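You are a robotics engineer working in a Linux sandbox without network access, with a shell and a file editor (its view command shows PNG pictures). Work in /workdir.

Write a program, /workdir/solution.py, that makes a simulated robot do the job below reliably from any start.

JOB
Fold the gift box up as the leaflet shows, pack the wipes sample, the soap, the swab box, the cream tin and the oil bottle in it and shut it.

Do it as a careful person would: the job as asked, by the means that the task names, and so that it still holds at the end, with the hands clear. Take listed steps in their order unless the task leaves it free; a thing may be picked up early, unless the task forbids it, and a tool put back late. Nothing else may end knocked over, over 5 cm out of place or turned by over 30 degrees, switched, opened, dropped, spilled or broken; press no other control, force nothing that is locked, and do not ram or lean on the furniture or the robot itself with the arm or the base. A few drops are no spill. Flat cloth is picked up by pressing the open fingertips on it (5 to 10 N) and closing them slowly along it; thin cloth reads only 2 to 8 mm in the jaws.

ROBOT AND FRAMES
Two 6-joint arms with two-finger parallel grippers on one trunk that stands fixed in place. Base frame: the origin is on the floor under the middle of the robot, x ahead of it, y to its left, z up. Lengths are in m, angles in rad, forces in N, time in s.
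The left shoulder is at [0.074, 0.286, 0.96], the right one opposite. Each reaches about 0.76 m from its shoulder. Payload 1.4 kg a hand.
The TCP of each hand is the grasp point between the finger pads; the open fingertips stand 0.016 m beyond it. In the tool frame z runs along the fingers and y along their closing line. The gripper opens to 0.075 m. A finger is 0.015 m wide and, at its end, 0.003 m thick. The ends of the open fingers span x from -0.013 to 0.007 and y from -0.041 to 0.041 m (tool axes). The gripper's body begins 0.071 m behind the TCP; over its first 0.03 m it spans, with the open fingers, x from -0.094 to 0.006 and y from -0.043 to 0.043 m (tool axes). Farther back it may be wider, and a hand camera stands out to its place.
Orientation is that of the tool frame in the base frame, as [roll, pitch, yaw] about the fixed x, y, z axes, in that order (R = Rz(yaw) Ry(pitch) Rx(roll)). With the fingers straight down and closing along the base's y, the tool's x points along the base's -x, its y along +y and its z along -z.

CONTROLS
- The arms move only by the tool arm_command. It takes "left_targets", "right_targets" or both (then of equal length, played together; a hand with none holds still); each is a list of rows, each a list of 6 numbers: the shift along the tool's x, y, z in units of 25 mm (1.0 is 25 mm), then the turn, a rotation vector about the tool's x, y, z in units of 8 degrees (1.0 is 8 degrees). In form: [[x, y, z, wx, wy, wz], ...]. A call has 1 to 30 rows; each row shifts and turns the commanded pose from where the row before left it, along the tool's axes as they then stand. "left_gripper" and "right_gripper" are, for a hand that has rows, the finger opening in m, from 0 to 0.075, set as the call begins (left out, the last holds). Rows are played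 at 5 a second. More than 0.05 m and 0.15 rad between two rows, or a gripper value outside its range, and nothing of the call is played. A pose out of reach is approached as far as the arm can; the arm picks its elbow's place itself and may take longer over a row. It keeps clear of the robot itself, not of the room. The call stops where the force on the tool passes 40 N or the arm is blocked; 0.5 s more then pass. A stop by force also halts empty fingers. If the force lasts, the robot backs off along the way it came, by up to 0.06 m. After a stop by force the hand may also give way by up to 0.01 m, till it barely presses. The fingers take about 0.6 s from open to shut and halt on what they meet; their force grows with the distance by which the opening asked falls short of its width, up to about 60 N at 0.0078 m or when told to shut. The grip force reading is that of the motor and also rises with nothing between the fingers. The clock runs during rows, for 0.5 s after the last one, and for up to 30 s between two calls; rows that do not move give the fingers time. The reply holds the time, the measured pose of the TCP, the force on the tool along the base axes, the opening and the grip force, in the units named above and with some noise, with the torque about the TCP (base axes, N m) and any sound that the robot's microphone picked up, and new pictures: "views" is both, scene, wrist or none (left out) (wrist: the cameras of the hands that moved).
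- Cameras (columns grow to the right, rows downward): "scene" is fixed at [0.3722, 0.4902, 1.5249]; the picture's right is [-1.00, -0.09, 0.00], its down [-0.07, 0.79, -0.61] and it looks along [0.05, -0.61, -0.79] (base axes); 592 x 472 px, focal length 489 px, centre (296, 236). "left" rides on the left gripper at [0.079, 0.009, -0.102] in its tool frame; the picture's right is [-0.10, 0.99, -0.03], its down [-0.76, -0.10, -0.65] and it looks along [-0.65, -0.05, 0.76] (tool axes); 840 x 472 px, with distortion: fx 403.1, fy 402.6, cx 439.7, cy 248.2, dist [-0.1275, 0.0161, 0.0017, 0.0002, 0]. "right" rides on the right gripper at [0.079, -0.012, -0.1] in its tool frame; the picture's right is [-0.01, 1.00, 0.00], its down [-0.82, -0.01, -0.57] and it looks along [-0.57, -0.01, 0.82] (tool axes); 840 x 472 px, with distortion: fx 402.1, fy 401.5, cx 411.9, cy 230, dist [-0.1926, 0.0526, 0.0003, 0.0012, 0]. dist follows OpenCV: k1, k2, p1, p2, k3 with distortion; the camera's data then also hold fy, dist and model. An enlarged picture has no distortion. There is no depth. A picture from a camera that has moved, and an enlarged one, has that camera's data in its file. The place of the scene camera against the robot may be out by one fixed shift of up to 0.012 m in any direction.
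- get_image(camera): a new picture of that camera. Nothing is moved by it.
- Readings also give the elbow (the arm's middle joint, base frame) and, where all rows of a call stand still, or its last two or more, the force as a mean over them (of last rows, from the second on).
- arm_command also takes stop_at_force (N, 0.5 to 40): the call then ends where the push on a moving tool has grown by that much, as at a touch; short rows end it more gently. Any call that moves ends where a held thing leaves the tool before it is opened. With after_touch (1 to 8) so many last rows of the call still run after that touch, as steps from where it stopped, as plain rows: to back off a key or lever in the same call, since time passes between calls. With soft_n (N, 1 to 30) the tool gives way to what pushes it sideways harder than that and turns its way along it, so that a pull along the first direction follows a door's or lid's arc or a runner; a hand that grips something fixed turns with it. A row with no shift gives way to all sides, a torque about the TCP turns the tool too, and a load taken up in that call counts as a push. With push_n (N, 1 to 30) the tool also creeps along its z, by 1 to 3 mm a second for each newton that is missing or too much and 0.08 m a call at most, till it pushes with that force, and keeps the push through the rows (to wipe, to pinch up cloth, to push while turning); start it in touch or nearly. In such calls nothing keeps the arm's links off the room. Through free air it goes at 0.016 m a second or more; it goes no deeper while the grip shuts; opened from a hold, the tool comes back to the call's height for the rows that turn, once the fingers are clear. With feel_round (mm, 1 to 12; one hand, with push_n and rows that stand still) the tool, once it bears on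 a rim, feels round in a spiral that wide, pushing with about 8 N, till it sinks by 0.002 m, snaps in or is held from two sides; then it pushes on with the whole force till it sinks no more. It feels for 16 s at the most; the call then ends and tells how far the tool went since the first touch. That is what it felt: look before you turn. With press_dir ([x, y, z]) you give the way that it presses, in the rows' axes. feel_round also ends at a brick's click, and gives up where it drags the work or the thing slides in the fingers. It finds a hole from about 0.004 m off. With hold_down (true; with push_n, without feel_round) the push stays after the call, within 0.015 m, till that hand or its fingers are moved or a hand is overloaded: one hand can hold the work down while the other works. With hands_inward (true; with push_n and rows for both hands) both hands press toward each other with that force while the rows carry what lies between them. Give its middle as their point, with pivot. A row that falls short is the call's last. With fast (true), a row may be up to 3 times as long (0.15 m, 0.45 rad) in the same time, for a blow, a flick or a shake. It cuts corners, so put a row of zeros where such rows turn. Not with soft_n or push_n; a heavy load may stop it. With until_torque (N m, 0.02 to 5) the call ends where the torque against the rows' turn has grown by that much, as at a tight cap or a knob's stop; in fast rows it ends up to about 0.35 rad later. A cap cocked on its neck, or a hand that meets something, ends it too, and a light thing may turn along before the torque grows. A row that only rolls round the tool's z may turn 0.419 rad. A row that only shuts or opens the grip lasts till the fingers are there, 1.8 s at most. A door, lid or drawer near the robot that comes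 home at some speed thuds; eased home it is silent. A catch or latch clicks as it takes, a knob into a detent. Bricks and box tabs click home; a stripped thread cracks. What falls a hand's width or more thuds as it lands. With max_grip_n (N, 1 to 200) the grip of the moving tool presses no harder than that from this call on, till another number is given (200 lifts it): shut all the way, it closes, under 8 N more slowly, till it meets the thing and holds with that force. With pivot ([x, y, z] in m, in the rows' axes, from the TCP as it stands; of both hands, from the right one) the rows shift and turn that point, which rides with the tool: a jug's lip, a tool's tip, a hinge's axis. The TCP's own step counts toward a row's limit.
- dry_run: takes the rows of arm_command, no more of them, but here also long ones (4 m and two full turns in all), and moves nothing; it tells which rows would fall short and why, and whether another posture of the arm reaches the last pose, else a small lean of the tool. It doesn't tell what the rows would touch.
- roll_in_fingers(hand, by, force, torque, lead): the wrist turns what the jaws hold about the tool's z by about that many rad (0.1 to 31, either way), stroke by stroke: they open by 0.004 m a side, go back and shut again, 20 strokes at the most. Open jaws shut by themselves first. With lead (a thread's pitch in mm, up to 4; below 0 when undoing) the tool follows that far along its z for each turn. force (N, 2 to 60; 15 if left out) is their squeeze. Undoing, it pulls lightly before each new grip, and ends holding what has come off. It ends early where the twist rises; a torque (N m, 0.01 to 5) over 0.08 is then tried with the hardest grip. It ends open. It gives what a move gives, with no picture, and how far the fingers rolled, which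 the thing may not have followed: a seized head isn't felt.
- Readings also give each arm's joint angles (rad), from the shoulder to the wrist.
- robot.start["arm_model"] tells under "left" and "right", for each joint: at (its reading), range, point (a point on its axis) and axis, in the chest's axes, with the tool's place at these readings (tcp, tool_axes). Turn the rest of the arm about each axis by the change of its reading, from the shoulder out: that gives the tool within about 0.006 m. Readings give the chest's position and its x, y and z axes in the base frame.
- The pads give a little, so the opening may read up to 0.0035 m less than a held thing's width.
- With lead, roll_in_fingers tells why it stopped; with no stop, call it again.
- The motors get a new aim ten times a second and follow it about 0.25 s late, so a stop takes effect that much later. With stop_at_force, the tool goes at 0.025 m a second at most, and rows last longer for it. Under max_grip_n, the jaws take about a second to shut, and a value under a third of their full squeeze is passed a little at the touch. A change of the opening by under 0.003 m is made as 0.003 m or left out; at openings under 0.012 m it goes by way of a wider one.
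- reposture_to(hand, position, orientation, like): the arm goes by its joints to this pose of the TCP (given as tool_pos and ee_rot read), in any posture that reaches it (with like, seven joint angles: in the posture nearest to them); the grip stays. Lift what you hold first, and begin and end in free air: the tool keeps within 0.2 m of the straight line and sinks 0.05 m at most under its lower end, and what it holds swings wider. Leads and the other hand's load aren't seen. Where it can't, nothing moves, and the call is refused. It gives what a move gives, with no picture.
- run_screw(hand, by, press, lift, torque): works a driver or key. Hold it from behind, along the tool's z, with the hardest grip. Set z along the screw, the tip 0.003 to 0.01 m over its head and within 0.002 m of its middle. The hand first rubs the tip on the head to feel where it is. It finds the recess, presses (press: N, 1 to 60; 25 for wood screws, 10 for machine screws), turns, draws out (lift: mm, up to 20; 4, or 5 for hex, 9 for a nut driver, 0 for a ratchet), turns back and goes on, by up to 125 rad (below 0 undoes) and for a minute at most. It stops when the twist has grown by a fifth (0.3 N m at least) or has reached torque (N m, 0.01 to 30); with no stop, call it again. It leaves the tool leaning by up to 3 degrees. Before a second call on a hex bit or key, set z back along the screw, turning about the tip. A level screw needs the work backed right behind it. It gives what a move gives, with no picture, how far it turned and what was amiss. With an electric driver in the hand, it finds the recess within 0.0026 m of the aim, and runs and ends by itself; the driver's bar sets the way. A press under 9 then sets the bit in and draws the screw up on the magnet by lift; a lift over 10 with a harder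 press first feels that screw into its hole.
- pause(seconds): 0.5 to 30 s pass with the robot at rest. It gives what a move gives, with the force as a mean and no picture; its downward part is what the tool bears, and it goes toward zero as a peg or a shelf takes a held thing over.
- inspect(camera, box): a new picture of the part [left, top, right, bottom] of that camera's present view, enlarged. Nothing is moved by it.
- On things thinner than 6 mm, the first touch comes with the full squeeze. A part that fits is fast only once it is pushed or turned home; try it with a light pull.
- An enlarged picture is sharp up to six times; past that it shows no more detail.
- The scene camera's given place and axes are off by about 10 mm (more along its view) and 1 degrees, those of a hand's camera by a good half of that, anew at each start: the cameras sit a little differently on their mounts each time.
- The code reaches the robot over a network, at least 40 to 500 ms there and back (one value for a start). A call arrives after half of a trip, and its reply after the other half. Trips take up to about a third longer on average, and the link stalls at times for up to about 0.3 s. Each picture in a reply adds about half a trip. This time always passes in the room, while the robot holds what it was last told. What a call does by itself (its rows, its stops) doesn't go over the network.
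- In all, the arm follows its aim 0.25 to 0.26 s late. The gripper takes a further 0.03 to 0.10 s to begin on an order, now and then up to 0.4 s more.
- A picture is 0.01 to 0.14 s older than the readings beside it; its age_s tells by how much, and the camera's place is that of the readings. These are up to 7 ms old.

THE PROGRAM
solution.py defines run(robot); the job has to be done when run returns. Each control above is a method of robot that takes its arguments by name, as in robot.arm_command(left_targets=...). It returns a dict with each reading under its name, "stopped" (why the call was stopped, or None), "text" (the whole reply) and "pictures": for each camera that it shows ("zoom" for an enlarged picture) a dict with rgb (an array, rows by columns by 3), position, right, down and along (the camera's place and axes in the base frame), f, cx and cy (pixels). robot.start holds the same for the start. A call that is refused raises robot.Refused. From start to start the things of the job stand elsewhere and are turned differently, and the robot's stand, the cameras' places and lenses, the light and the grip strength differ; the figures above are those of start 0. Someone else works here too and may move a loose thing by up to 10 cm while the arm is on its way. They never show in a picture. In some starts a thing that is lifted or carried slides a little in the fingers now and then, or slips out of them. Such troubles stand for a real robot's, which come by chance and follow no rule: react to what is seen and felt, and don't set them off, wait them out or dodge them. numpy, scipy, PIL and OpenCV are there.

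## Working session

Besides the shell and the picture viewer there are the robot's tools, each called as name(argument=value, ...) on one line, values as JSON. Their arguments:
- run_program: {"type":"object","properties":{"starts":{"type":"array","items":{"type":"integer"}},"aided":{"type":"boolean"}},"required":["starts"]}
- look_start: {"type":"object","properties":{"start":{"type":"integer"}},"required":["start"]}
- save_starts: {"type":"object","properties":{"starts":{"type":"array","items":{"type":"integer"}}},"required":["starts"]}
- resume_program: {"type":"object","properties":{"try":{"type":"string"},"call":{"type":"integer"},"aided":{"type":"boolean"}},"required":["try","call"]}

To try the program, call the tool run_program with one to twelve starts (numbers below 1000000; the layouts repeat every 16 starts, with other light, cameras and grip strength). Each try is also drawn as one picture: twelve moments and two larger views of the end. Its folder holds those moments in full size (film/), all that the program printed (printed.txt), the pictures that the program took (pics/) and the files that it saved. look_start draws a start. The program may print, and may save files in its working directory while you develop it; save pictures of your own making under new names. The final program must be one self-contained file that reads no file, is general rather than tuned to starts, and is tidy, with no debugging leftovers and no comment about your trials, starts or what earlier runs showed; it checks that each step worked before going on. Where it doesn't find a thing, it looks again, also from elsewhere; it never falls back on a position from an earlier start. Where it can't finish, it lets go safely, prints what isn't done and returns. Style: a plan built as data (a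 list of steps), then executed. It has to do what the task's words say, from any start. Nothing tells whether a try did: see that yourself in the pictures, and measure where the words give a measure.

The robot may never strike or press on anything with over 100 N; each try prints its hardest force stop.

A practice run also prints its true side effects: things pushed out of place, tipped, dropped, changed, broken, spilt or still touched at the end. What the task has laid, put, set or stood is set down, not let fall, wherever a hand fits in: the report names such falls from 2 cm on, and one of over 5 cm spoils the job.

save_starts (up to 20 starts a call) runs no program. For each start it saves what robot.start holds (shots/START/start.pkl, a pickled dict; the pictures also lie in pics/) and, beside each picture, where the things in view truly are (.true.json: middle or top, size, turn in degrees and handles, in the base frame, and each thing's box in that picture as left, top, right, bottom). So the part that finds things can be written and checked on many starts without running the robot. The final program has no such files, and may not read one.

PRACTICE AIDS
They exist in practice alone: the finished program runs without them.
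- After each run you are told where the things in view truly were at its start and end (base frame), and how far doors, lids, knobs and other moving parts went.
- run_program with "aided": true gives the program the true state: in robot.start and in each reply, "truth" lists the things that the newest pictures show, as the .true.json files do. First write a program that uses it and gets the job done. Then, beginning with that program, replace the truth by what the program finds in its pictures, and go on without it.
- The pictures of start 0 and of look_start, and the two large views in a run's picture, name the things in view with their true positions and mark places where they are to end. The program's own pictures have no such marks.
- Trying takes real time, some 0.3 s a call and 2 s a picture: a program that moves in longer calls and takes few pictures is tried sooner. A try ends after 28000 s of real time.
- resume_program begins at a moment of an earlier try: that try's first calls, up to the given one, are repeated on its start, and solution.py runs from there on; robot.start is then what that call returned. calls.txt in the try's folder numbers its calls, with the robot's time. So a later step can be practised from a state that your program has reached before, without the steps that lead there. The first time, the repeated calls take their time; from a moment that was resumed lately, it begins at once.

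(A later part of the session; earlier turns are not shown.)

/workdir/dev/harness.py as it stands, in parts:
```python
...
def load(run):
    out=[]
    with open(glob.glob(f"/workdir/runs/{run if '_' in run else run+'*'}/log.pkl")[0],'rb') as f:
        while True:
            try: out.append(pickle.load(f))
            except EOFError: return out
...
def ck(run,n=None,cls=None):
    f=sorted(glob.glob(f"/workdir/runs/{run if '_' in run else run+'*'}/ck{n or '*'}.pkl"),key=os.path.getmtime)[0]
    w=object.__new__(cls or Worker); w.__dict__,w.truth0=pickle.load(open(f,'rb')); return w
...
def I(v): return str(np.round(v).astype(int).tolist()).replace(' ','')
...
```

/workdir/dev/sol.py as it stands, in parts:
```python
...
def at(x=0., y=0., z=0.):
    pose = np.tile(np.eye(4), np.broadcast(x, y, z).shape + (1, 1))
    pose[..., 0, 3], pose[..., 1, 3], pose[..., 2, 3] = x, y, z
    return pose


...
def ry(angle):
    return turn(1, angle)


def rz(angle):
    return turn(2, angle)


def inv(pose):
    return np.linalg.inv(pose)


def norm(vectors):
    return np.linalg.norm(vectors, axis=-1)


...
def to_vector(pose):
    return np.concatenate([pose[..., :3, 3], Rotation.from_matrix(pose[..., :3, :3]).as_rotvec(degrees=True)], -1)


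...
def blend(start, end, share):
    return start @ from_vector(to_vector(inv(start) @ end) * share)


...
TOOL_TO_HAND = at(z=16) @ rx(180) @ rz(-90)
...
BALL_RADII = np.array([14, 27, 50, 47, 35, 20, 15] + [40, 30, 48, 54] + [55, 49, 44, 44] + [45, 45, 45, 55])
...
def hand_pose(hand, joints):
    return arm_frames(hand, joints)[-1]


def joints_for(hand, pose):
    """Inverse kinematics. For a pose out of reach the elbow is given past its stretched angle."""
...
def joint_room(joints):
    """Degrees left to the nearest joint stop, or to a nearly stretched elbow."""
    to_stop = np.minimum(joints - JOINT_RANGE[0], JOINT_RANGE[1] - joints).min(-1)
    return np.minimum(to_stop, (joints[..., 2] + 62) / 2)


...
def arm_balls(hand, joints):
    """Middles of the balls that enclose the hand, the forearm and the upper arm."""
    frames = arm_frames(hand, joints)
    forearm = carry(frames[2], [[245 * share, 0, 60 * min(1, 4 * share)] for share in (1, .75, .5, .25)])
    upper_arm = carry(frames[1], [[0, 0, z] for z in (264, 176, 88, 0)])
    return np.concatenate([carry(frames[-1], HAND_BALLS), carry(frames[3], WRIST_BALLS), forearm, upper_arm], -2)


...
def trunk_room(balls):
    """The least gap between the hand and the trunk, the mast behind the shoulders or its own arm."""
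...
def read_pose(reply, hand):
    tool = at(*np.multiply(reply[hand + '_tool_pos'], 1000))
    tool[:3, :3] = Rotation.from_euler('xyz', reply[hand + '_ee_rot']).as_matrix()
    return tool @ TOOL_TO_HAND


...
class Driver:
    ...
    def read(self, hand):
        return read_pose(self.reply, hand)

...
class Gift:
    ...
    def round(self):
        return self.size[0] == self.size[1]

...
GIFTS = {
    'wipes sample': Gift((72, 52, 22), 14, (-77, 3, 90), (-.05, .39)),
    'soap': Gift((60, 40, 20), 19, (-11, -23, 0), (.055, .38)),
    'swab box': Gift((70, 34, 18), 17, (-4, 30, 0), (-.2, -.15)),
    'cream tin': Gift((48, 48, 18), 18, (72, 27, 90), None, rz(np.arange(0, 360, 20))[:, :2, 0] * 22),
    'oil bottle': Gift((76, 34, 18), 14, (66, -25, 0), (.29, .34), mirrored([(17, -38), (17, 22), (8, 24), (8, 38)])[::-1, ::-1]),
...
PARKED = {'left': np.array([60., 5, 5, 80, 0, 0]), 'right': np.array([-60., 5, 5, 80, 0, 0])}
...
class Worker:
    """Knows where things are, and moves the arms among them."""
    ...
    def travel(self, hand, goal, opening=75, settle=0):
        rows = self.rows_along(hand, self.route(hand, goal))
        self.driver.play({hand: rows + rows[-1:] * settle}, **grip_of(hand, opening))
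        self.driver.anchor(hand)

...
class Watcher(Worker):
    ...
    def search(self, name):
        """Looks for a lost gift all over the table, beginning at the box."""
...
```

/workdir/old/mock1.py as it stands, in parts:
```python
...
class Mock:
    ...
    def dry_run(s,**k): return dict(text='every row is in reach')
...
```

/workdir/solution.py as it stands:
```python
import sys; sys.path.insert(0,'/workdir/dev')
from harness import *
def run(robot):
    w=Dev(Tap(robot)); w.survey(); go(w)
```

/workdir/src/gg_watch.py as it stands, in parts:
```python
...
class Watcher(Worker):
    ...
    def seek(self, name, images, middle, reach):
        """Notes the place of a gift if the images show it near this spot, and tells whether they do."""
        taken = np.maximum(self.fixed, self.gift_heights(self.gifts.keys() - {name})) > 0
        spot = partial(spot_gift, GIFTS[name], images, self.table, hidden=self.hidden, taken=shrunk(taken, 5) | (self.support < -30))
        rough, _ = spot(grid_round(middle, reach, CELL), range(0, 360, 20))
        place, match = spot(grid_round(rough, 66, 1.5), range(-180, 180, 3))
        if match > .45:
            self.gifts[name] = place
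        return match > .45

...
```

```bash
cd /workdir && dev/step '071*' 'fw bend' 9 1 | cut -c1-150
```

```text
071_start1
 way left [0,-99,28] z [-3,-5,8] y [-10,1,-2] q [-42,40,14,24,31,-1]
 450 1 l d[1,-2,5] 1deg F[0,0,0] o32.4 g0
 451 2 l d[-2,-6,-4] 1deg F[0,1,-11] o2.9 g34 fw=37 wt=21 [461,195,739,-32,0]
 453 3 l d[-2,-1,-2] 1deg F[0,0,-7] o2.5 g33 wt=93
 454 4 l d[-1,-1,2] 1deg F[-1,-1,0] o2.5 g32 fw=38 wt=62 [463,198,739,-32,0]
 455 5 l d[1,-2,-1] 1deg F[0,0,0] o25.6 g0 wt=54
S 446-462 fw bend [458,197,-32] fw=38 wt=54
071_start10
 way left [0,-98,28] z [-3,-5,8] y [-10,1,-2] q [-52,52,-8,36,31,-10]
 414 1 l d[-1,1,4] 1deg F[1,0,1] o32.6 g0
 415 2 l d[-5,2,-3] 1deg F[-2,2,-13] o2.9 g32 fw=50 wt=9 iw=0 [469,87,733,-37,0]
 417 3 l d[2,21,6] 4deg F[1,-4,-10] o3.7 g32 fw=110 wt=20 iw=2 bw=-0 ls=60 lfe=150 rs=60 rfe=150 [460,67,733,-35,0]
 418 4 l d[4,2,10] 2deg F[-2,0,-7] o2.7 g31 fw=96 wt=8 iw=-1 ls=62 lfe=102 rs=62 rfe=102 [455,58,733,-36,0]
 419 5 l d[-4,0,-5] 1deg F[-1,0,1] o24.7 g1 fw=68 ls=64 lfe=92 rs=64 rfe=93 [472,85,733,-37,0]
S 410-426 fw bend [477,96,-36] fw=63 wt=8 ls=64 rs=64 FAILED
071_start13
 way left [0,-98,29] z [0,-5,9] y [-10,0,0] q [-34,34,25,30,32,-3]
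 395 1 l d[1,-1,-1] 1deg F[0,0,0] o31.8 g0
 396 2 l d[0,-1,-6] 1deg F[-2,0,-11] o3.5 g35 fw=43 wt=17 [405,306,734,-28,0]
 398 3 l d[1,14,7] 2deg F[1,-4,-11] o4.3 g36 fw=102 wt=30 ls=69 lfe=138 rs=70 rfe=140 [395,286,734,-27,0]
 399 4 l d[0,0,9] 2deg F[0,0,-10] o3.0 g32 fw=91 wt=16 iw=-0 lfe=95 rfe=95 [390,280,734,-26,0]
 400 5 l d[0,-3,-6] 1deg F[0,-1,0] o25.0 g1 fw=63 rfe=91 [403,306,734,-26,0]
S 391-407 fw bend [389,303,-26] fw=58 wt=15 ls=69 rs=70 FAILED
071_start14
 way left [0,-100,27] z [-3,-5,8] y [-10,1,-2] q [-41,53,-14,56,31,-30]
 413 1 l d[2,-4,5] 1deg F[0,0,-1] o33.8 g0
 414 2 l d[0,-5,-4] 1deg F[0,2,-12] o3.0 g33 fw=38 wt=21 [420,193,745,-6,0]
 416 3 l d[1,-1,-2] 1deg F[0,1,-6] o2.6 g30 wt=95
 417 4 l d[0,-1,1] 0deg F[0,0,-1] o2.5 g30 fw=36 wt=64 [420,197,746,-6,0]
 418 5 l d[1,0,-2] 0deg F[0,0,1] o25.5 g0 wt=54
S 409-425 fw bend [428,198,-6] fw=37 wt=54
071_start2
 way left [0,-99,28] z [-3,-5,8] y [-10,1,-2] q [-39,52,-9,55,31,-39]
 389 1 l d[-3,0,5] 1deg F[1,0,-1] o32.7 g0
 390 2 l d[-4,1,-2] 1deg F[0,1,-12] o3.0 g38 fw=46 wt=14
 392 3 l d[4,7,9] 1deg F[1,-5,-13] o4.6 g38 fw=99 wt=35 ls=70 lfe=126 rs=75 rfe=139 [409,188,743,5,0]
 393 4 l d[4,-5,12] 2deg F[2,-1,-5] o3.0 g33 fw=90 wt=17 iw=-2 lfe=94 rfe=94 [409,182,743,3,0]
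 394 5 l d[-3,1,0] 1deg F[0,0,0] o24.8 g0 fw=56 iw=-0 [404,221,743,3,0]
S 385-401 fw bend [407,227,4] fw=56 wt=17 ls=70 lfe=94 rs=74 FAILED
071_start4
 way left [0,-100,27] z [-3,-5,8] y [-10,1,-2] q [-32,45,6,41,34,-27]
 377 1 l d[0,-4,3] 1deg F[0,0,-1] o33.1 g0
 378 2 l d[-3,-6,-6] 2deg F[0,1,-11] o2.9 g32 fw=35 wt=24 iw=3 [408,279,732,0,0]
 380 3 l d[-3,0,-2] 1deg F[0,0,-7] o2.5 g30 fw=38 wt=92
 381 4 l d[-4,-1,0] 1deg F[0,-1,0] o2.5 g30 wt=63 [407,283,732,-1,0]
 382 5 l d[-2,-2,-3] 0deg F[1,0,1] o24.5 g0 wt=52 iw=1
S 373-389 fw bend [405,282,-1] fw=38 wt=52
071_start7
 396 3 l d[0,-2,-2] 0deg F[1,-1,0] o2.5 g24 rs=90 [389,212,753,12,1]
 397 4 l d[-1,-4,-4] 0deg F[0,1,0] o30.4 g0 rs=79 [389,212,751,11,0]
 way left [0,-99,28] z [-3,-5,8] y [-10,1,-2] q [-39,55,-18,64,32,-47]
 408 1 l d[-2,-2,-7] 0deg F[-1,1,0] o33.8 g0
 409 2 l d[-3,5,-4] 2deg F[0,0,-12] o2.8 g34 fw=53 wt=6 [389,209,751,12,0]
 411 3 l d[4,3,-3] 1deg F[-1,-3,-9] o2.8 g34 fw=127 ls=35 lfe=149 rs=35 rfe=149 [406,164,751,13,0]
 412 4 l d[6,-11,5] 3deg F[0,-1,-3] o2.5 g33 fw=103 wt=1 ls=49 lfe=113 rs=49 rfe=113
 413 5 l d[-2,-4,-6] 1deg F[0,1,-1] o24.5 g0 fw=80 ls=56 lfe=93 rs=56 rfe=94 [397,195,751,12,0]
S 390-420 fw bend [388,199,12] fw=73 ls=56 rs=56 FAILED
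```

```bash
cd /workdir && sed -i 's/if match > .45:/if match > .3:/; s/return match > .45/return match > .3/' src/gg_watch.py && dev/build && time python dev/showmap.py 071_start1 071_start10 071_start9 071_start13 071_start14 071_start7
```

```text
071_start1 5 12.379992723464966
071_start10 5 12.540407419204712
071_start9 5 12.543370246887207
071_start13 5 13.625129699707031
071_start14 5 13.325573205947876
071_start7 5 12.53948187828064
real	1m19.704s
user	1m46.764s
sys	0m0.980s
```

View /tmp/map.png

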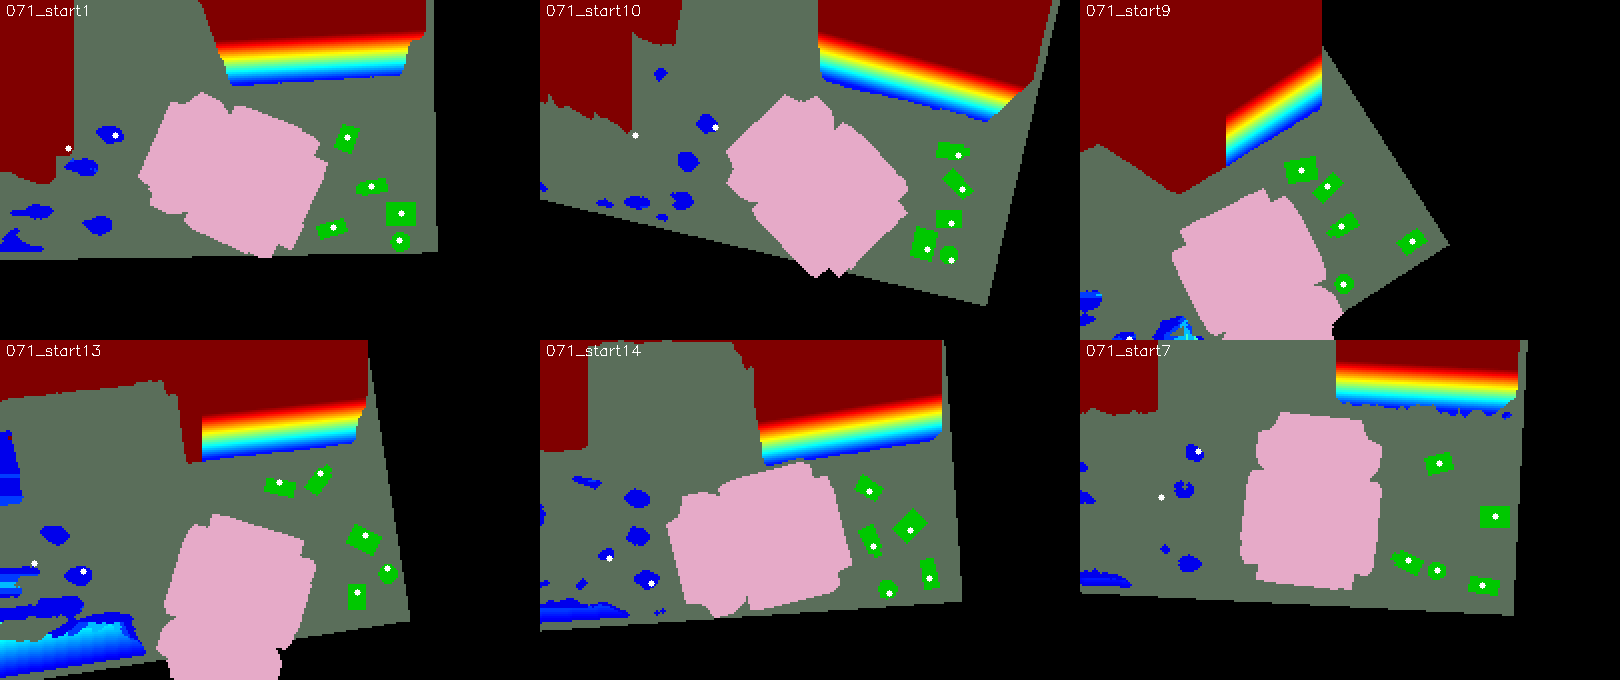

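```bash
cd /workdir && dev/step '071_start[12]' 'lid shut' 22 1 | cut -c1-130; python - <<'E'
import sys; sys.path.insert(0,'dev')
from harness import *
for r in ('071_start7','071_start1','071_start10'):
    w=ck(r,cls=Dev)
    print(r,[(n,I(np.array(t['centre'])*1000),I(np.array(t.get('size',[0]))*1000)) for n,t in w.truth0.items() if 'gift' not in n and n not in GIFTS])
E
```

```text
071_start1
M slide left [353,157,-82] -> [353,157,-12] 6s
 way left [0,-61,28] z [-3,0,9] y [-9,0,-3] q [-30,15,48,14,-16,51]
 826 1 l d[1,0,2] 0deg F[1,1,0] o30.2 g0
 827 2 l d[0,0,1] 0deg F[0,0,0] o9.0 g24 iw=94
 828 3 l d[-1,1,2] 1deg F[1,1,-1] o9.0 g25 [359,158,739,-13,0]
 829 4 l d[-1,-1,-2] 1deg F[0,0,0] o30.2 g0
 way left [0,258,79] z [-3,7,7] y [-10,-2,-2] q [32,58,-23,79,-41,48]
 840 2 r d[-16,-44,-48] 11deg F[-1,-1,-6] o0.0 g40
 843 3 l d[4,12,-7] 3deg F[0,-5,-2] o74.2 g0 bw=91 lid=3 [360,117,750,-17,10]
 844 4 r d[-2,-5,-6] 1deg F[0,0,0] o0.0 g40 bw=66 [348,68,739,-11,0]
 845 5 r d[-1,-3,1] 0deg F[0,2,0] o0.0 g40 rbe=89
 846 6 l d[-15,-24,2] 5deg F[0,-1,1] o74.5 g0 bw=65 [340,41,739,-5,0]
 846 6 r d[6,38,32] 10deg F[-1,-1,-1] o0.0 g40
 847 7 l d[-11,-16,-1] 5deg F[0,-4,0] o74.2 g0 bw=62 lid=11 [336,45,739,-8,0]
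 847 7 r d[10,36,44] 9deg F[0,4,-2] o0.0 g39
 848 8 l d[-11,3,-10] 3deg F[1,1,0] o74.5 g0 bw=64 lid=3
 848 8 r d[2,0,-2] 0deg F[0,-1,1] o0.0 g40
 850 9 l d[-32,19,-26] 9deg F[0,0,0] o74.5 g0
 851 10 l d[-2,1,-2] 0deg F[1,-1,1] o74.5 g0 bw=68 [339,36,739,-13,0]
S 822-858 lid shut [333,35,-13] bw=47 rbe=89 FAILED
071_start2
M slide right [316,117,-35] -> [336,137,-15] 5s
 way right [0,-61,28] z [0,0,10] y [-10,0,0] q [51,45,-2,51,0,90]
 787 1 r d[-2,0,3] 1deg F[0,-1,0] o30.4 g0
 788 2 r d[-2,0,1] 0deg F[-1,-1,-2] o9.2 g26
 789 3 r d[-4,-3,2] 0deg F[0,-1,1] o9.2 g26 [327,131,743,-16,0]
 790 4 r d[-2,-3,-5] 1deg F[0,-1,0] o30.4 g0
 way left [0,257,81] z [-3,7,7] y [-10,-2,-2] q [30,51,-12,75,-42,49]
 803 2 r d[-18,-50,-48] 12deg F[1,3,-8] o0.0 g44
 806 3 l d[-1,11,-5] 3deg F[-1,-4,-1] o74.6 g0 bw=91 lid=6 [322,88,746,-19,3]
 807 4 r d[-1,-1,-1] 0deg F[0,-1,2] o0.0 g44 bw=67 lid=2 [315,47,743,-13,0]
 808 5 r d[-2,-4,-2] 0deg F[0,1,0] o0.0 g44
 809 6 l d[-15,-21,4] 5deg F[-1,-2,1] o74.6 g0 bw=65 [305,20,743,-8,0]
 809 6 r d[-5,46,39] 11deg F[-1,2,-1] o0.0 g44
 810 7 l d[-2,1,-1] 1deg F[-2,-9,1] o73.9 g0 bw=52 lid=10 [300,7,743,-14,0]
 810 7 r d[4,53,67] 14deg F[1,9,-8] o0.0 g44
 811 8 l d[-10,4,-7] 3deg F[0,0,0] o74.6 g0 bw=59 lid=2
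 811 8 r d[0,1,-1] 0deg F[-1,-1,1] o0.0 g44
 813 9 l d[-36,21,-23] 9deg F[0,0,0] o74.6 g0 bw=58
 814 10 l d[-1,0,0] 0deg F[-1,0,0] o74.6 g0 bw=66 [299,5,743,-15,0]
S 783-821 lid shut [307,9,-14] flap=50 FAILED
071_start7 [('tub nozzle', '[620,503,763]', '[48,48,26]'), ('wipes roll', '[507,596,791]', '[38,38,83]')]
071_start1 [('tub nozzle', '[561,510,750]', '[48,48,26]'), ('wipes roll', '[528,629,779]', '[38,38,83]')]
071_start10 [('tub nozzle', '[582,361,744]', '[48,48,26]'), ('wipes roll', '[562,562,773]', '[38,38,83]')]
```

```bash
cd /workdir && cat runs/068*/solution.py; cat runs/068*/out.txt | head -20 | cut -c1-200; grep -h -B3 "body" runs/071*/out.txt runs/069*/out.txt | cut -c1-260 | head -40
```

```text
import sys; sys.path.insert(0,'/workdir/dev')
from feas import *
def run(robot):
    w=Worker(robot); d=w.driver; rng=np.random.default_rng(1); out=[]
    def pick(h,n):
        x,y,z,way,lean,roll=rng.uniform([230,-120,800,-180,0,-180],[450,120,1000,180,45,180],(n,6)).T
        T=at(x,y,z)@rz(way)@ry(lean)@rz(roll); q=joints_for(h,T); k=(joint_room(q)>4)&(trunk_room(arm_balls(h,q))>20); return T[k],q[k]
    w.travel('right',PARKED['right'])
    for k in range(14):
        T,q=pick('left',200); q=q[T[:,2,3]>850][0]; w.travel('left',q,settle=2); ql=joints_for('left',d.read('left')); B=arm_balls('left',ql)
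        T,q=pick('right',6000); g=arms_apart(arm_balls('right',q),B); n=0
        for Ti,qi,gi in zip(T,q,g):
            if not -25<gi<65: continue
            A=d.commanded['right']; path=joints_for('right',np.array([at(*(A[:3,3]*(1-s)+Ti[:3,3]*s))@blend(at(*-A[:3,3])@A,at(*-Ti[:3,3])@Ti,s) for s in np.linspace(0,1,20)]))
            if joint_room(path).min()<2 or arms_apart(arm_balls('right',path),B).min()<gi-1: continue
            tools=np.array([A,Ti])@inv(TOOL_TO_HAND); row=(to_vector(inv(tools[0])@tools[1])/[25,25,25,8,8,8]).tolist()
            out.append((ql,qi,robot.dry_run(right_targets=[row])['text'])); n+=1
            if n>=70: break
    pickle.dump(out,open('arms.pkl','wb'))cat: 'runs/068*/out.txt': No such file or directory
```

```bash
cd /workdir && grep -h "^T" runs/071*/out.txt runs/069*/out.txt | cut -c1-220 | sed 's/row [0-9]*//' | sort | uniq -c | sort -rn; python - <<'E'
import sys; sys.path.insert(0,'dev')
from harness import *
import glob
for f in sorted(glob.glob('runs/071*')):
    r=f.split('/')[1]
    if 'out of reach' not in open(f+'/out.txt').read(): continue
    for e in load(r):
        k=[k for k in e['r'] if 'out of reach' in k]
        if k:
            h=k[0].split()[0]; H=read_pose(e['r'],h); q=joints_for(h,H)
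            print(r,e['n'],str(e['r'][k[0]])[:110],I(H[:3,3]),'y',I(H[:3,1]*10),'z',I(H[:3,2]*10),I(q),round(float(trunk_room(arm_balls(h,q)))))
E
```

```text
     15 T   trouble: the fingers do not hold what they should
      6 T   trouble: the cream tin cannot be got at
      3 T   trouble: the wipes sample has been moved
      3 T   trouble: a move ended early (left hand out of reach, approached as far as the arm can)
      2 T   trouble: the oil bottle is not where it should be
      2 T   trouble: a move ended early (stopped in  (right hand): the force on the tool passed its limit at 40 N (the readings are from after the stop); the commanded pose is now the measured one)
      1 T   trouble: the swab box is not where it should be
      1 T   trouble: the swab box is not to be found
      1 T   trouble: the oil bottle cannot be got at
      1 T   trouble: the cream tin is not where it should be
      1 T   trouble: a move ended early (stopped in  (left hand): the held thing left the tool; the commanded pose is now the measured one)
071_start14 76 row 8 (row 8: the arm would meet the robot's body; short by 0.009 m and 0.0 rad) [274,341,746] y [3,-9,0] z [0,0,10] [23,16,55,22,-1,-85] 53
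071_start14 92 row 6 (row 6: the arm would meet the robot's body; short by 0.007 m and 0.0 rad) [274,341,746] y [3,-9,0] z [0,0,10] [23,16,55,22,-1,-86] 52
```

```bash
cd /workdir && cat > solution.py <<'E'
import sys; sys.path.insert(0,'/workdir/dev')
from harness import *
def run(robot):
    w=Worker(robot); d=w.driver; rng=np.random.default_rng(1); out=[]
    w.travel('right',PARKED['right']); w.travel('left',joints_for('left',at(400,300,900)@rz(-90)),settle=2)
    x,y,z,way,lean,roll=rng.uniform([170,-50,735,-180,0,-180],[340,600,830,180,50,180],(30000,6)).T
    T=at(x,y,z)@rz(way)@ry(lean)@rz(roll); q=joints_for('left',T); g=trunk_room(arm_balls('left',q)); k=(joint_room(q)>3)&(g>0)&(g<90)
    for Ti,qi,gi in zip(T[k],q[k],g[k]):
        A=d.commanded['left']; path=joints_for('left',np.array([at(*(A[:3,3]*(1-s)+Ti[:3,3]*s))@blend(at(*-A[:3,3])@A,at(*-Ti[:3,3])@Ti,s) for s in np.linspace(0,1,20)]))
        if joint_room(path).min()<2 or trunk_room(arm_balls('left',path)).min()<gi-1: continue
        tools=np.array([A,Ti])@inv(TOOL_TO_HAND); row=(to_vector(inv(tools[0])@tools[1])/[25,25,25,8,8,8]).tolist()
        out.append((qi,robot.dry_run(left_targets=[row])['text']))
        if len(out)>=1100: break
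    pickle.dump(out,open('body.pkl','wb'))
E
```

```text
(no output)
```

run_program(starts=[3], aided=true)

```text
start 3: the program crashed; ended at 8 s after 2 calls; force stops 0; side effects: none; picture: runs/072_start3/film.png
truly, at the start (base frame, m): gift box middle [0.291, 0.141, 0.743], turned -73.0 degrees; wipes sample middle [0.474, -0.17, 0.753], turned 150.0 degrees; gift box inside top [0.293, 0.142, 0.745], turned -73.0 degrees; soap middle [0.458, -0.061, 0.752], turned -16.0 degrees; swab box middle [0.32, -0.143, 0.751], turned 86.0 degrees; cream tin middle [0.258, -0.06, 0.753], turned 62.0 degrees; oil bottle middle [0.362, -0.076, 0.751], turned -20.0 degrees; gift box right front ear middle [0.247, -0.023, 0.743], turned to -0.0 degrees (shut 90.0, open 0.0); gift box right side middle [0.333, 0.003, 0.743], turned to -0.0 degrees (shut 90.0, open 0.0); gift box back wall middle [0.374, 0.166, 0.743], turned to -0.0 degrees (shut 90.0, open 0.0); gift box front wall middle [0.208, 0.116, 0.743], turned to -0.0 degrees (shut 90.0, open 0.0); gift box wall top middle [0.183, 0.109, 0.743], turned to -0.0 degrees (shut 90.0, open 0.0); gift box inner wall middle [0.159, 0.101, 0.743], turned to -0.0 degrees (shut 90.0, open 0.0); gift box right back ear middle [0.415, 0.028, 0.743], turned to 0.0 degrees (shut 90.0, open 0.0); gift box left side middle [0.25, 0.279, 0.743], turned to 0.0 degrees (shut 90.0, open 0.0); gift box lid middle [0.452, 0.19, 0.743], turned to -0.0 degrees (shut 90.0, open 0.0)
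truly, at the end (base frame, m): gift box middle [0.291, 0.141, 0.743], turned -73.0 degrees; wipes sample middle [0.474, -0.17, 0.753], turned 150.0 degrees; gift box inside top [0.293, 0.142, 0.745], turned -73.0 degrees; soap middle [0.458, -0.061, 0.752], turned -16.0 degrees; swab box middle [0.32, -0.143, 0.751], turned 86.0 degrees; cream tin middle [0.258, -0.06, 0.753], turned 62.0 degrees; oil bottle middle [0.362, -0.076, 0.751], turned -20.0 degrees; gift box left lid wing middle [0.416, 0.318, 0.743], turned to 0.0 degrees (shut 90.0, open 0.0); gift box left back ear middle [0.332, 0.304, 0.743], turned to 0.0 degrees (shut 90.0, open 0.0); gift box lid middle [0.452, 0.19, 0.743], turned to -0.0 degrees (shut 90.0, open 0.0); gift box back wall middle [0.374, 0.166, 0.743], turned to -0.0 degrees (shut 90.0, open 0.0); gift box left side middle [0.25, 0.279, 0.743], turned to 0.0 degrees (shut 90.0, open 0.0); gift box lid flap middle [0.526, 0.212, 0.743], turned to 0.0 degrees (shut 90.0, open 0.0); gift box right lid wing middle [0.493, 0.062, 0.743], turned to 0.0 degrees (shut 90.0, open 0.0); gift box front wall middle [0.208, 0.116, 0.743], turned to -0.0 degrees (shut 90.0, open 0.0); gift box right back ear middle [0.415, 0.028, 0.743], turned to 0.0 degrees (shut 90.0, open 0.0)
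truly, parts that move: gift box right front ear turns from 90 (shut) to 0 (open) degrees: -0 at the start, -0 to -0 on the way, -0 at the end; gift box right side turns from 90 (shut) to 0 (open) degrees: -0 at the start, -0 to -0 on the way, -0 at the end; gift box back wall turns from 90 (shut) to 0 (open) degrees: -0 at the start, -0 to -0 on the way, -0 at the end; gift box front wall turns from 90 (shut) to 0 (open) degrees: -0 at the start, -0 to -0 on the way, -0 at the end; gift box wall top turns from 90 (shut) to 0 (open) degrees: -0 at the start, -0 to -0 on the way, -0 at the end; gift box inner wall turns from 90 (shut) to 0 (open) degrees: -0 at the start, -0 to -0 on the way, -0 at the end; gift box right back ear turns from 90 (shut) to 0 (open) degrees: 0 at the start, 0 to 0 on the way, 0 at the end; gift box left side turns from 90 (shut) to 0 (open) degrees: 0 at the start, 0 to 0 on the way, 0 at the end
Traceback (most recent call last):
  File "solution.py", line 5, in run
    w.travel('right',PARKED['right']); w.travel('left',joints_for('left',at(400,300,900)@rz(-90)),settle=2)
                                       ~~~~~~~~^^^^^^^^^^^^^^^^^^^^^^^^^^^^^^^^^^^^^^^^^^^^^^^^^^^^^^^^^^^^
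  File "/workdir/dev/sol.py", line 1322, in travel
    self.driver.play({hand: rows + rows[-1:] * settle}, **grip_of(hand, opening))
    ~~~~~~~~~~~~~~~~^^^^^^^^^^^^^^^^^^^^^^^^^^^^^^^^^^^^^^^^^^^^^^^^^^^^^^^^^^^^^
  File "/workdir/dev/sol.py", line 281, in play
    raise Mishap(f'a move ended early ({why})')
sol.Mishap: a move ended early (left hand out of reach, approached as far as the arm can)
```

```bash
cd /workdir && python - <<'E'
import sys; sys.path.insert(0,'dev')
from harness import *
for a in (-90,90): print(joints_for('left',at(380,300,870)@rz(a)))
E
sed -i 's/at(400,300,900)@rz(-90)/at(380,300,870)@rz(90)/' solution.py
```

```text
[ -0.    5.   31.3  53.7   0.  180. ]
[ 0.  23.1  8.3 58.6 -0.   0. ]
```

run_program(starts=[3], aided=true)

```text
start 3: the program ran to its end; ended at 144 s after 1102 calls; force stops 0; side effects: none; picture: runs/073_start3/film.png
truly, at the start (base frame, m): gift box middle [0.291, 0.141, 0.743], turned -73.0 degrees; wipes sample middle [0.474, -0.17, 0.753], turned 150.0 degrees; gift box inside top [0.293, 0.142, 0.745], turned -73.0 degrees; soap middle [0.458, -0.061, 0.752], turned -16.0 degrees; swab box middle [0.32, -0.143, 0.751], turned 86.0 degrees; cream tin middle [0.258, -0.06, 0.753], turned 62.0 degrees; oil bottle middle [0.362, -0.076, 0.751], turned -20.0 degrees; gift box right front ear middle [0.247, -0.023, 0.743], turned to -0.0 degrees (shut 90.0, open 0.0); gift box right side middle [0.333, 0.003, 0.743], turned to -0.0 degrees (shut 90.0, open 0.0); gift box back wall middle [0.374, 0.166, 0.743], turned to -0.0 degrees (shut 90.0, open 0.0); gift box front wall middle [0.208, 0.116, 0.743], turned to -0.0 degrees (shut 90.0, open 0.0); gift box wall top middle [0.183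, 0.109, 0.743], turned to -0.0 degrees (shut 90.0, open 0.0); gift box inner wall middle [0.159, 0.101, 0.743], turned to -0.0 degrees (shut 90.0, open 0.0); gift box right back ear middle [0.415, 0.028, 0.743], turned to 0.0 degrees (shut 90.0, open 0.0); gift box left side middle [0.25, 0.279, 0.743], turned to 0.0 degrees (shut 90.0, open 0.0); gift box lid middle [0.452, 0.19, 0.743], turned to -0.0 degrees (shut 90.0, open 0.0)
truly, at the end (base frame, m): gift box middle [0.291, 0.141, 0.743], turned -73.0 degrees; wipes sample middle [0.474, -0.17, 0.753], turned 150.0 degrees; gift box inside top [0.293, 0.142, 0.745], turned -73.0 degrees; soap middle [0.458, -0.061, 0.752], turned -16.0 degrees; swab box middle [0.32, -0.143, 0.751], turned 86.0 degrees; cream tin middle [0.258, -0.06, 0.753], turned 62.0 degrees; oil bottle middle [0.362, -0.076, 0.751], turned -20.0 degrees; gift box left lid wing middle [0.416, 0.318, 0.743], turned to 0.0 degrees (shut 90.0, open 0.0); gift box left back ear middle [0.332, 0.304, 0.743], turned to 0.0 degrees (shut 90.0, open 0.0); gift box left side middle [0.25, 0.279, 0.743], turned to 0.0 degrees (shut 90.0, open 0.0); gift box lid middle [0.452, 0.19, 0.743], turned to -0.0 degrees (shut 90.0, open 0.0); gift box back wall middle [0.374, 0.166, 0.743], turned to -0.0 degrees (shut 90.0, open 0.0); gift box lid flap middle [0.526, 0.212, 0.743], turned to 0.0 degrees (shut 90.0, open 0.0); gift box front wall middle [0.208, 0.116, 0.743], turned to -0.0 degrees (shut 90.0, open 0.0); tub nozzle middle [0.253, 0.533, 0.755], turned -97.0 degrees; gift box right lid wing middle [0.493, 0.062, 0.743], turned to 0.0 degrees (shut 90.0, open 0.0)
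truly, parts that move: gift box right front ear turns from 90 (shut) to 0 (open) degrees: -0 at the start, -0 to -0 on the way, -0 at the end; gift box right side turns from 90 (shut) to 0 (open) degrees: -0 at the start, -0 to -0 on the way, -0 at the end; gift box back wall turns from 90 (shut) to 0 (open) degrees: -0 at the start, -0 to -0 on the way, -0 at the end; gift box front wall turns from 90 (shut) to 0 (open) degrees: -0 at the start, -0 to -0 on the way, -0 at the end; gift box wall top turns from 90 (shut) to 0 (open) degrees: -0 at the start, -0 to -0 on the way, -0 at the end; gift box inner wall turns from 90 (shut) to 0 (open) degrees: -0 at the start, -0 to -0 on the way, -0 at the end; gift box right back ear turns from 90 (shut) to 0 (open) degrees: 0 at the start, 0 to 0 on the way, 0 at the end; gift box left side turns from 90 (shut) to 0 (open) degrees: 0 at the start, 0 to 0 on the way, 0 at the end
```

```bash
cd /workdir && python - <<'E'
import sys; sys.path.insert(0,'dev')
from harness import *
from collections import Counter
D=pickle.load(open('runs/073_start3/body.pkl','rb'))
print(Counter(re.sub(r'[\d.]+','#',t)[:110] for q,t in D).most_common(5))
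q=np.array([d[0] for d in D]); bad=np.array(['meet' in d[1] for d in D]); g=trunk_room(arm_balls('left',q)); H=hand_pose('left',q)
for a in range(0,90,10): k=(g>=a)&(g<a+10); print(a,k.sum(),bad[k].sum())
for i in np.nonzero(bad&(g>10))[0][:25]: print(I(q[i]),I(H[i,:3,3]),I(H[i,:3,1]*10),I(H[i,:3,2]*10),round(g[i]),re.search(r'meet (.*?); short by (\S+)',D[i][1]).groups())
E
```

```text
[('every row is in reach', 954), ("left hand would fall short: row # (row #: the arm would meet the robot's body; short by # m and # rad; no clea", 140), ("left hand would fall short: row # (row #: the arm would meet the robot's body; short by # m and # rad; another", 6)]
0 135 74
10 146 58
20 135 13
30 144 1
40 132 0
50 129 0
60 89 0
70 92 0
80 98 0
[-55,19,42,-3,-29,26] [217,-45,796] [-1,8,-7] [1,7,7] 27 ("the robot's body", '0.005')
[39,-11,62,34,-6,-32] [207,366,811] [-3,-9,0] [-1,0,10] 15 ("the robot's body", '0.017')
[-56,52,-2,78,-10,40] [192,95,788] [2,9,4] [5,-4,8] 14 ("the robot's body", '0.014')
[-26,5,55,36,0,-78] [205,180,787] [-6,-8,0] [1,0,10] 31 ("the robot's body", '0.005')
[-68,29,14,40,9,-18] [210,-27,808] [-6,8,-2] [-2,1,10] 26 ("the robot's body", '0.019')
[-9,-6,65,32,-1,-41] [184,249,788] [-9,-5,0] [0,0,10] 10 ("the robot's body", '0.015')
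[16,30,48,38,9,-54] [184,331,739] [-4,-9,1] [4,0,9] 13 ("the robot's body", '0.009')
[-61,31,28,48,18,-23] [202,126,778] [-8,6,2] [-1,-4,9] 15 ("the robot's body", '0.021')
[-12,20,47,45,-5,41] [189,287,778] [-6,8,2] [4,0,9] 18 ("the robot's body", '0.009')
[-58,41,7,42,-21,-6] [188,-43,776] [-6,8,0] [3,2,9] 16 ("the robot's body", '0.02')
[-53,19,43,39,12,96] [264,164,781] [9,5,2] [0,-3,10] 12 ("the robot's body", '0.02')
[-55,18,34,44,-3,46] [218,115,800] [2,10,0] [1,-1,10] 14 ("the robot's body", '0.006')
[-35,-9,70,11,-4,-85] [208,125,793] [-7,-8,0] [-2,2,10] 13 ("the robot's body", '0.025')
[35,28,48,37,-9,-46] [207,329,753] [-1,-9,4] [2,3,9] 19 ("the robot's body", '0.004')
[49,16,58,11,-1,80] [185,503,738] [-9,5,0] [-1,-1,10] 15 ("the robot's body", '0.032')
[-50,33,32,43,6,9] [209,163,755] [-5,8,3] [1,-3,9] 29 ("the robot's body", '0.006')
[-61,15,41,7,-5,90] [276,-27,812] [9,5,-1] [-1,4,9] 24 ("the robot's body", '0.02')
[-64,25,29,36,22,66] [288,74,807] [6,7,3] [-3,-2,9] 27 ("the robot's body", '0.006')
[-49,0,55,26,0,-10] [190,140,799] [-8,6,-2] [-1,1,10] 14 ("the robot's body", '0.023')
[-47,33,25,43,-25,23] [190,69,769] [-4,9,0] [4,2,9] 18 ("the robot's body", '0.016')
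[-57,29,21,48,-11,4] [185,50,799] [-5,9,1] [2,0,10] 12 ("the robot's body", '0.026')
[49,23,48,38,-22,22] [193,372,769] [-9,-5,2] [-1,5,9] 15 ("the robot's body", '0.009')
[28,26,38,61,-1,100] [183,412,790] [-3,9,-1] [5,3,8] 12 ("the robot's body", '0.019')
[-41,14,46,43,4,5] [192,209,794] [-7,7,2] [1,-2,10] 15 ("the robot's body", '0.012')
[-17,-18,70,24,-10,-92] [225,173,816] [-3,-9,2] [-2,2,10] 11 ("the robot's body", '0.005')
```

```bash
cd /workdir && python - <<'E'
import sys; sys.path.insert(0,'dev')
from harness import *
D=pickle.load(open('runs/073_start3/body.pkl','rb'))
q=np.array([d[0] for d in D]); bad=np.array(['meet' in d[1] for d in D]); B=arm_balls('left',q)[:,:10]
def gaps(X,Z,R):
    b=np.stack([B[...,0],np.abs(B[...,1]),B[...,2]],-1)-[X,440,Z]
    return norm(np.maximum(b,0))+np.minimum(b.max(-1),0)-R
res=sorted((((gaps(X,Z,BALL_RADII[:10]).min(1)<0)!=bad).sum(),X,Z) for X in range(150,200,3) for Z in range(840,930,4))
print(res[:6])
_,X,Z=res[0]; G=gaps(X,Z,BALL_RADII[:10]); g=G.min(1)
print([(round(g[i]),G[i].argmin()) for i in np.nonzero((g<0)!=bad)[0]])
E
```

```text
[(np.int64(100), 177, 852), (np.int64(102), 174, 852), (np.int64(103), 174, 848), (np.int64(103), 177, 848), (np.int64(103), 177, 856), (np.int64(104), 177, 844)]
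[(12, np.int64(2)), (3, np.int64(2)), (14, np.int64(0)), (-8, np.int64(2)), (11, np.int64(1)), (-4, np.int64(5)), (3, np.int64(5)), (-2, np.int64(8)), (-6, np.int64(0)), (-13, np.int64(0)), (-2, np.int64(2)), (-4, np.int64(2)), (-3, np.int64(8)), (1, np.int64(0)), (-8, np.int64(0)), (-5, np.int64(0)), (-15, np.int64(0)), (-4, np.int64(5)), (-17, np.int64(0)), (-10, np.int64(8)), (-2, np.int64(0)), (2, np.int64(2)), (3, np.int64(3)), (12, np.int64(2)), (10, np.int64(2)), (11, np.int64(2)), (1, np.int64(0)), (8, np.int64(2)), (-2, np.int64(8)), (-3, np.int64(5)), (-8, np.int64(5)), (2, np.int64(0)), (-9, np.int64(0)), (0, np.int64(5)), (-1, np.int64(5)), (8, np.int64(2)), (0, np.int64(3)), (8, np.int64(1)), (-3, np.int64(0)), (-10, np.int64(8)), (-8, np.int64(5)), (-4, np.int64(5)), (4, np.int64(2)), (7, np.int64(2)), (8, np.int64(2)), (-10, np.int64(5)), (-2, np.int64(5)), (-10, np.int64(0)), (-5, np.int64(0)), (-14, np.int64(0)), (9, np.int64(2)), (0, np.int64(2)), (10, np.int64(2)), (-6, np.int64(5)), (0, np.int64(5)), (-12, np.int64(0)), (9, np.int64(5)), (0, np.int64(2)), (-2, np.int64(5)), (-1, np.int64(0)), (-8, np.int64(0)), (-6, np.int64(0)), (-15, np.int64(5)), (-6, np.int64(3)), (-4, np.int64(5)), (2, np.int64(2)), (-5, np.int64(8)), (-2, np.int64(5)), (-5, np.int64(5)), (6, np.int64(2)), (-1, np.int64(0)), (1, np.int64(2)), (11, np.int64(0)), (16, np.int64(1)), (3, np.int64(2)), (12, np.int64(3)), (-7, np.int64(8)), (-1, np.int64(3)), (11, np.int64(2)), (-10, np.int64(5)), (3, np.int64(2)), (-6, np.int64(0)), (-5, np.int64(8)), (-6, np.int64(0)), (3, np.int64(1)), (-13, np.int64(0)), (-7, np.int64(0)), (0, np.int64(2)), (0, np.int64(2)), (1, np.int64(1)), (3, np.int64(2)), (3, np.int64(0)), (-1, np.int64(0)), (-1, np.int64(2)), (0, np.int64(0)), (5, np.int64(2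)), (8, np.int64(2)), (-11, np.int64(0)), (-1, np.int64(8)), (10, np.int64(2))]
```

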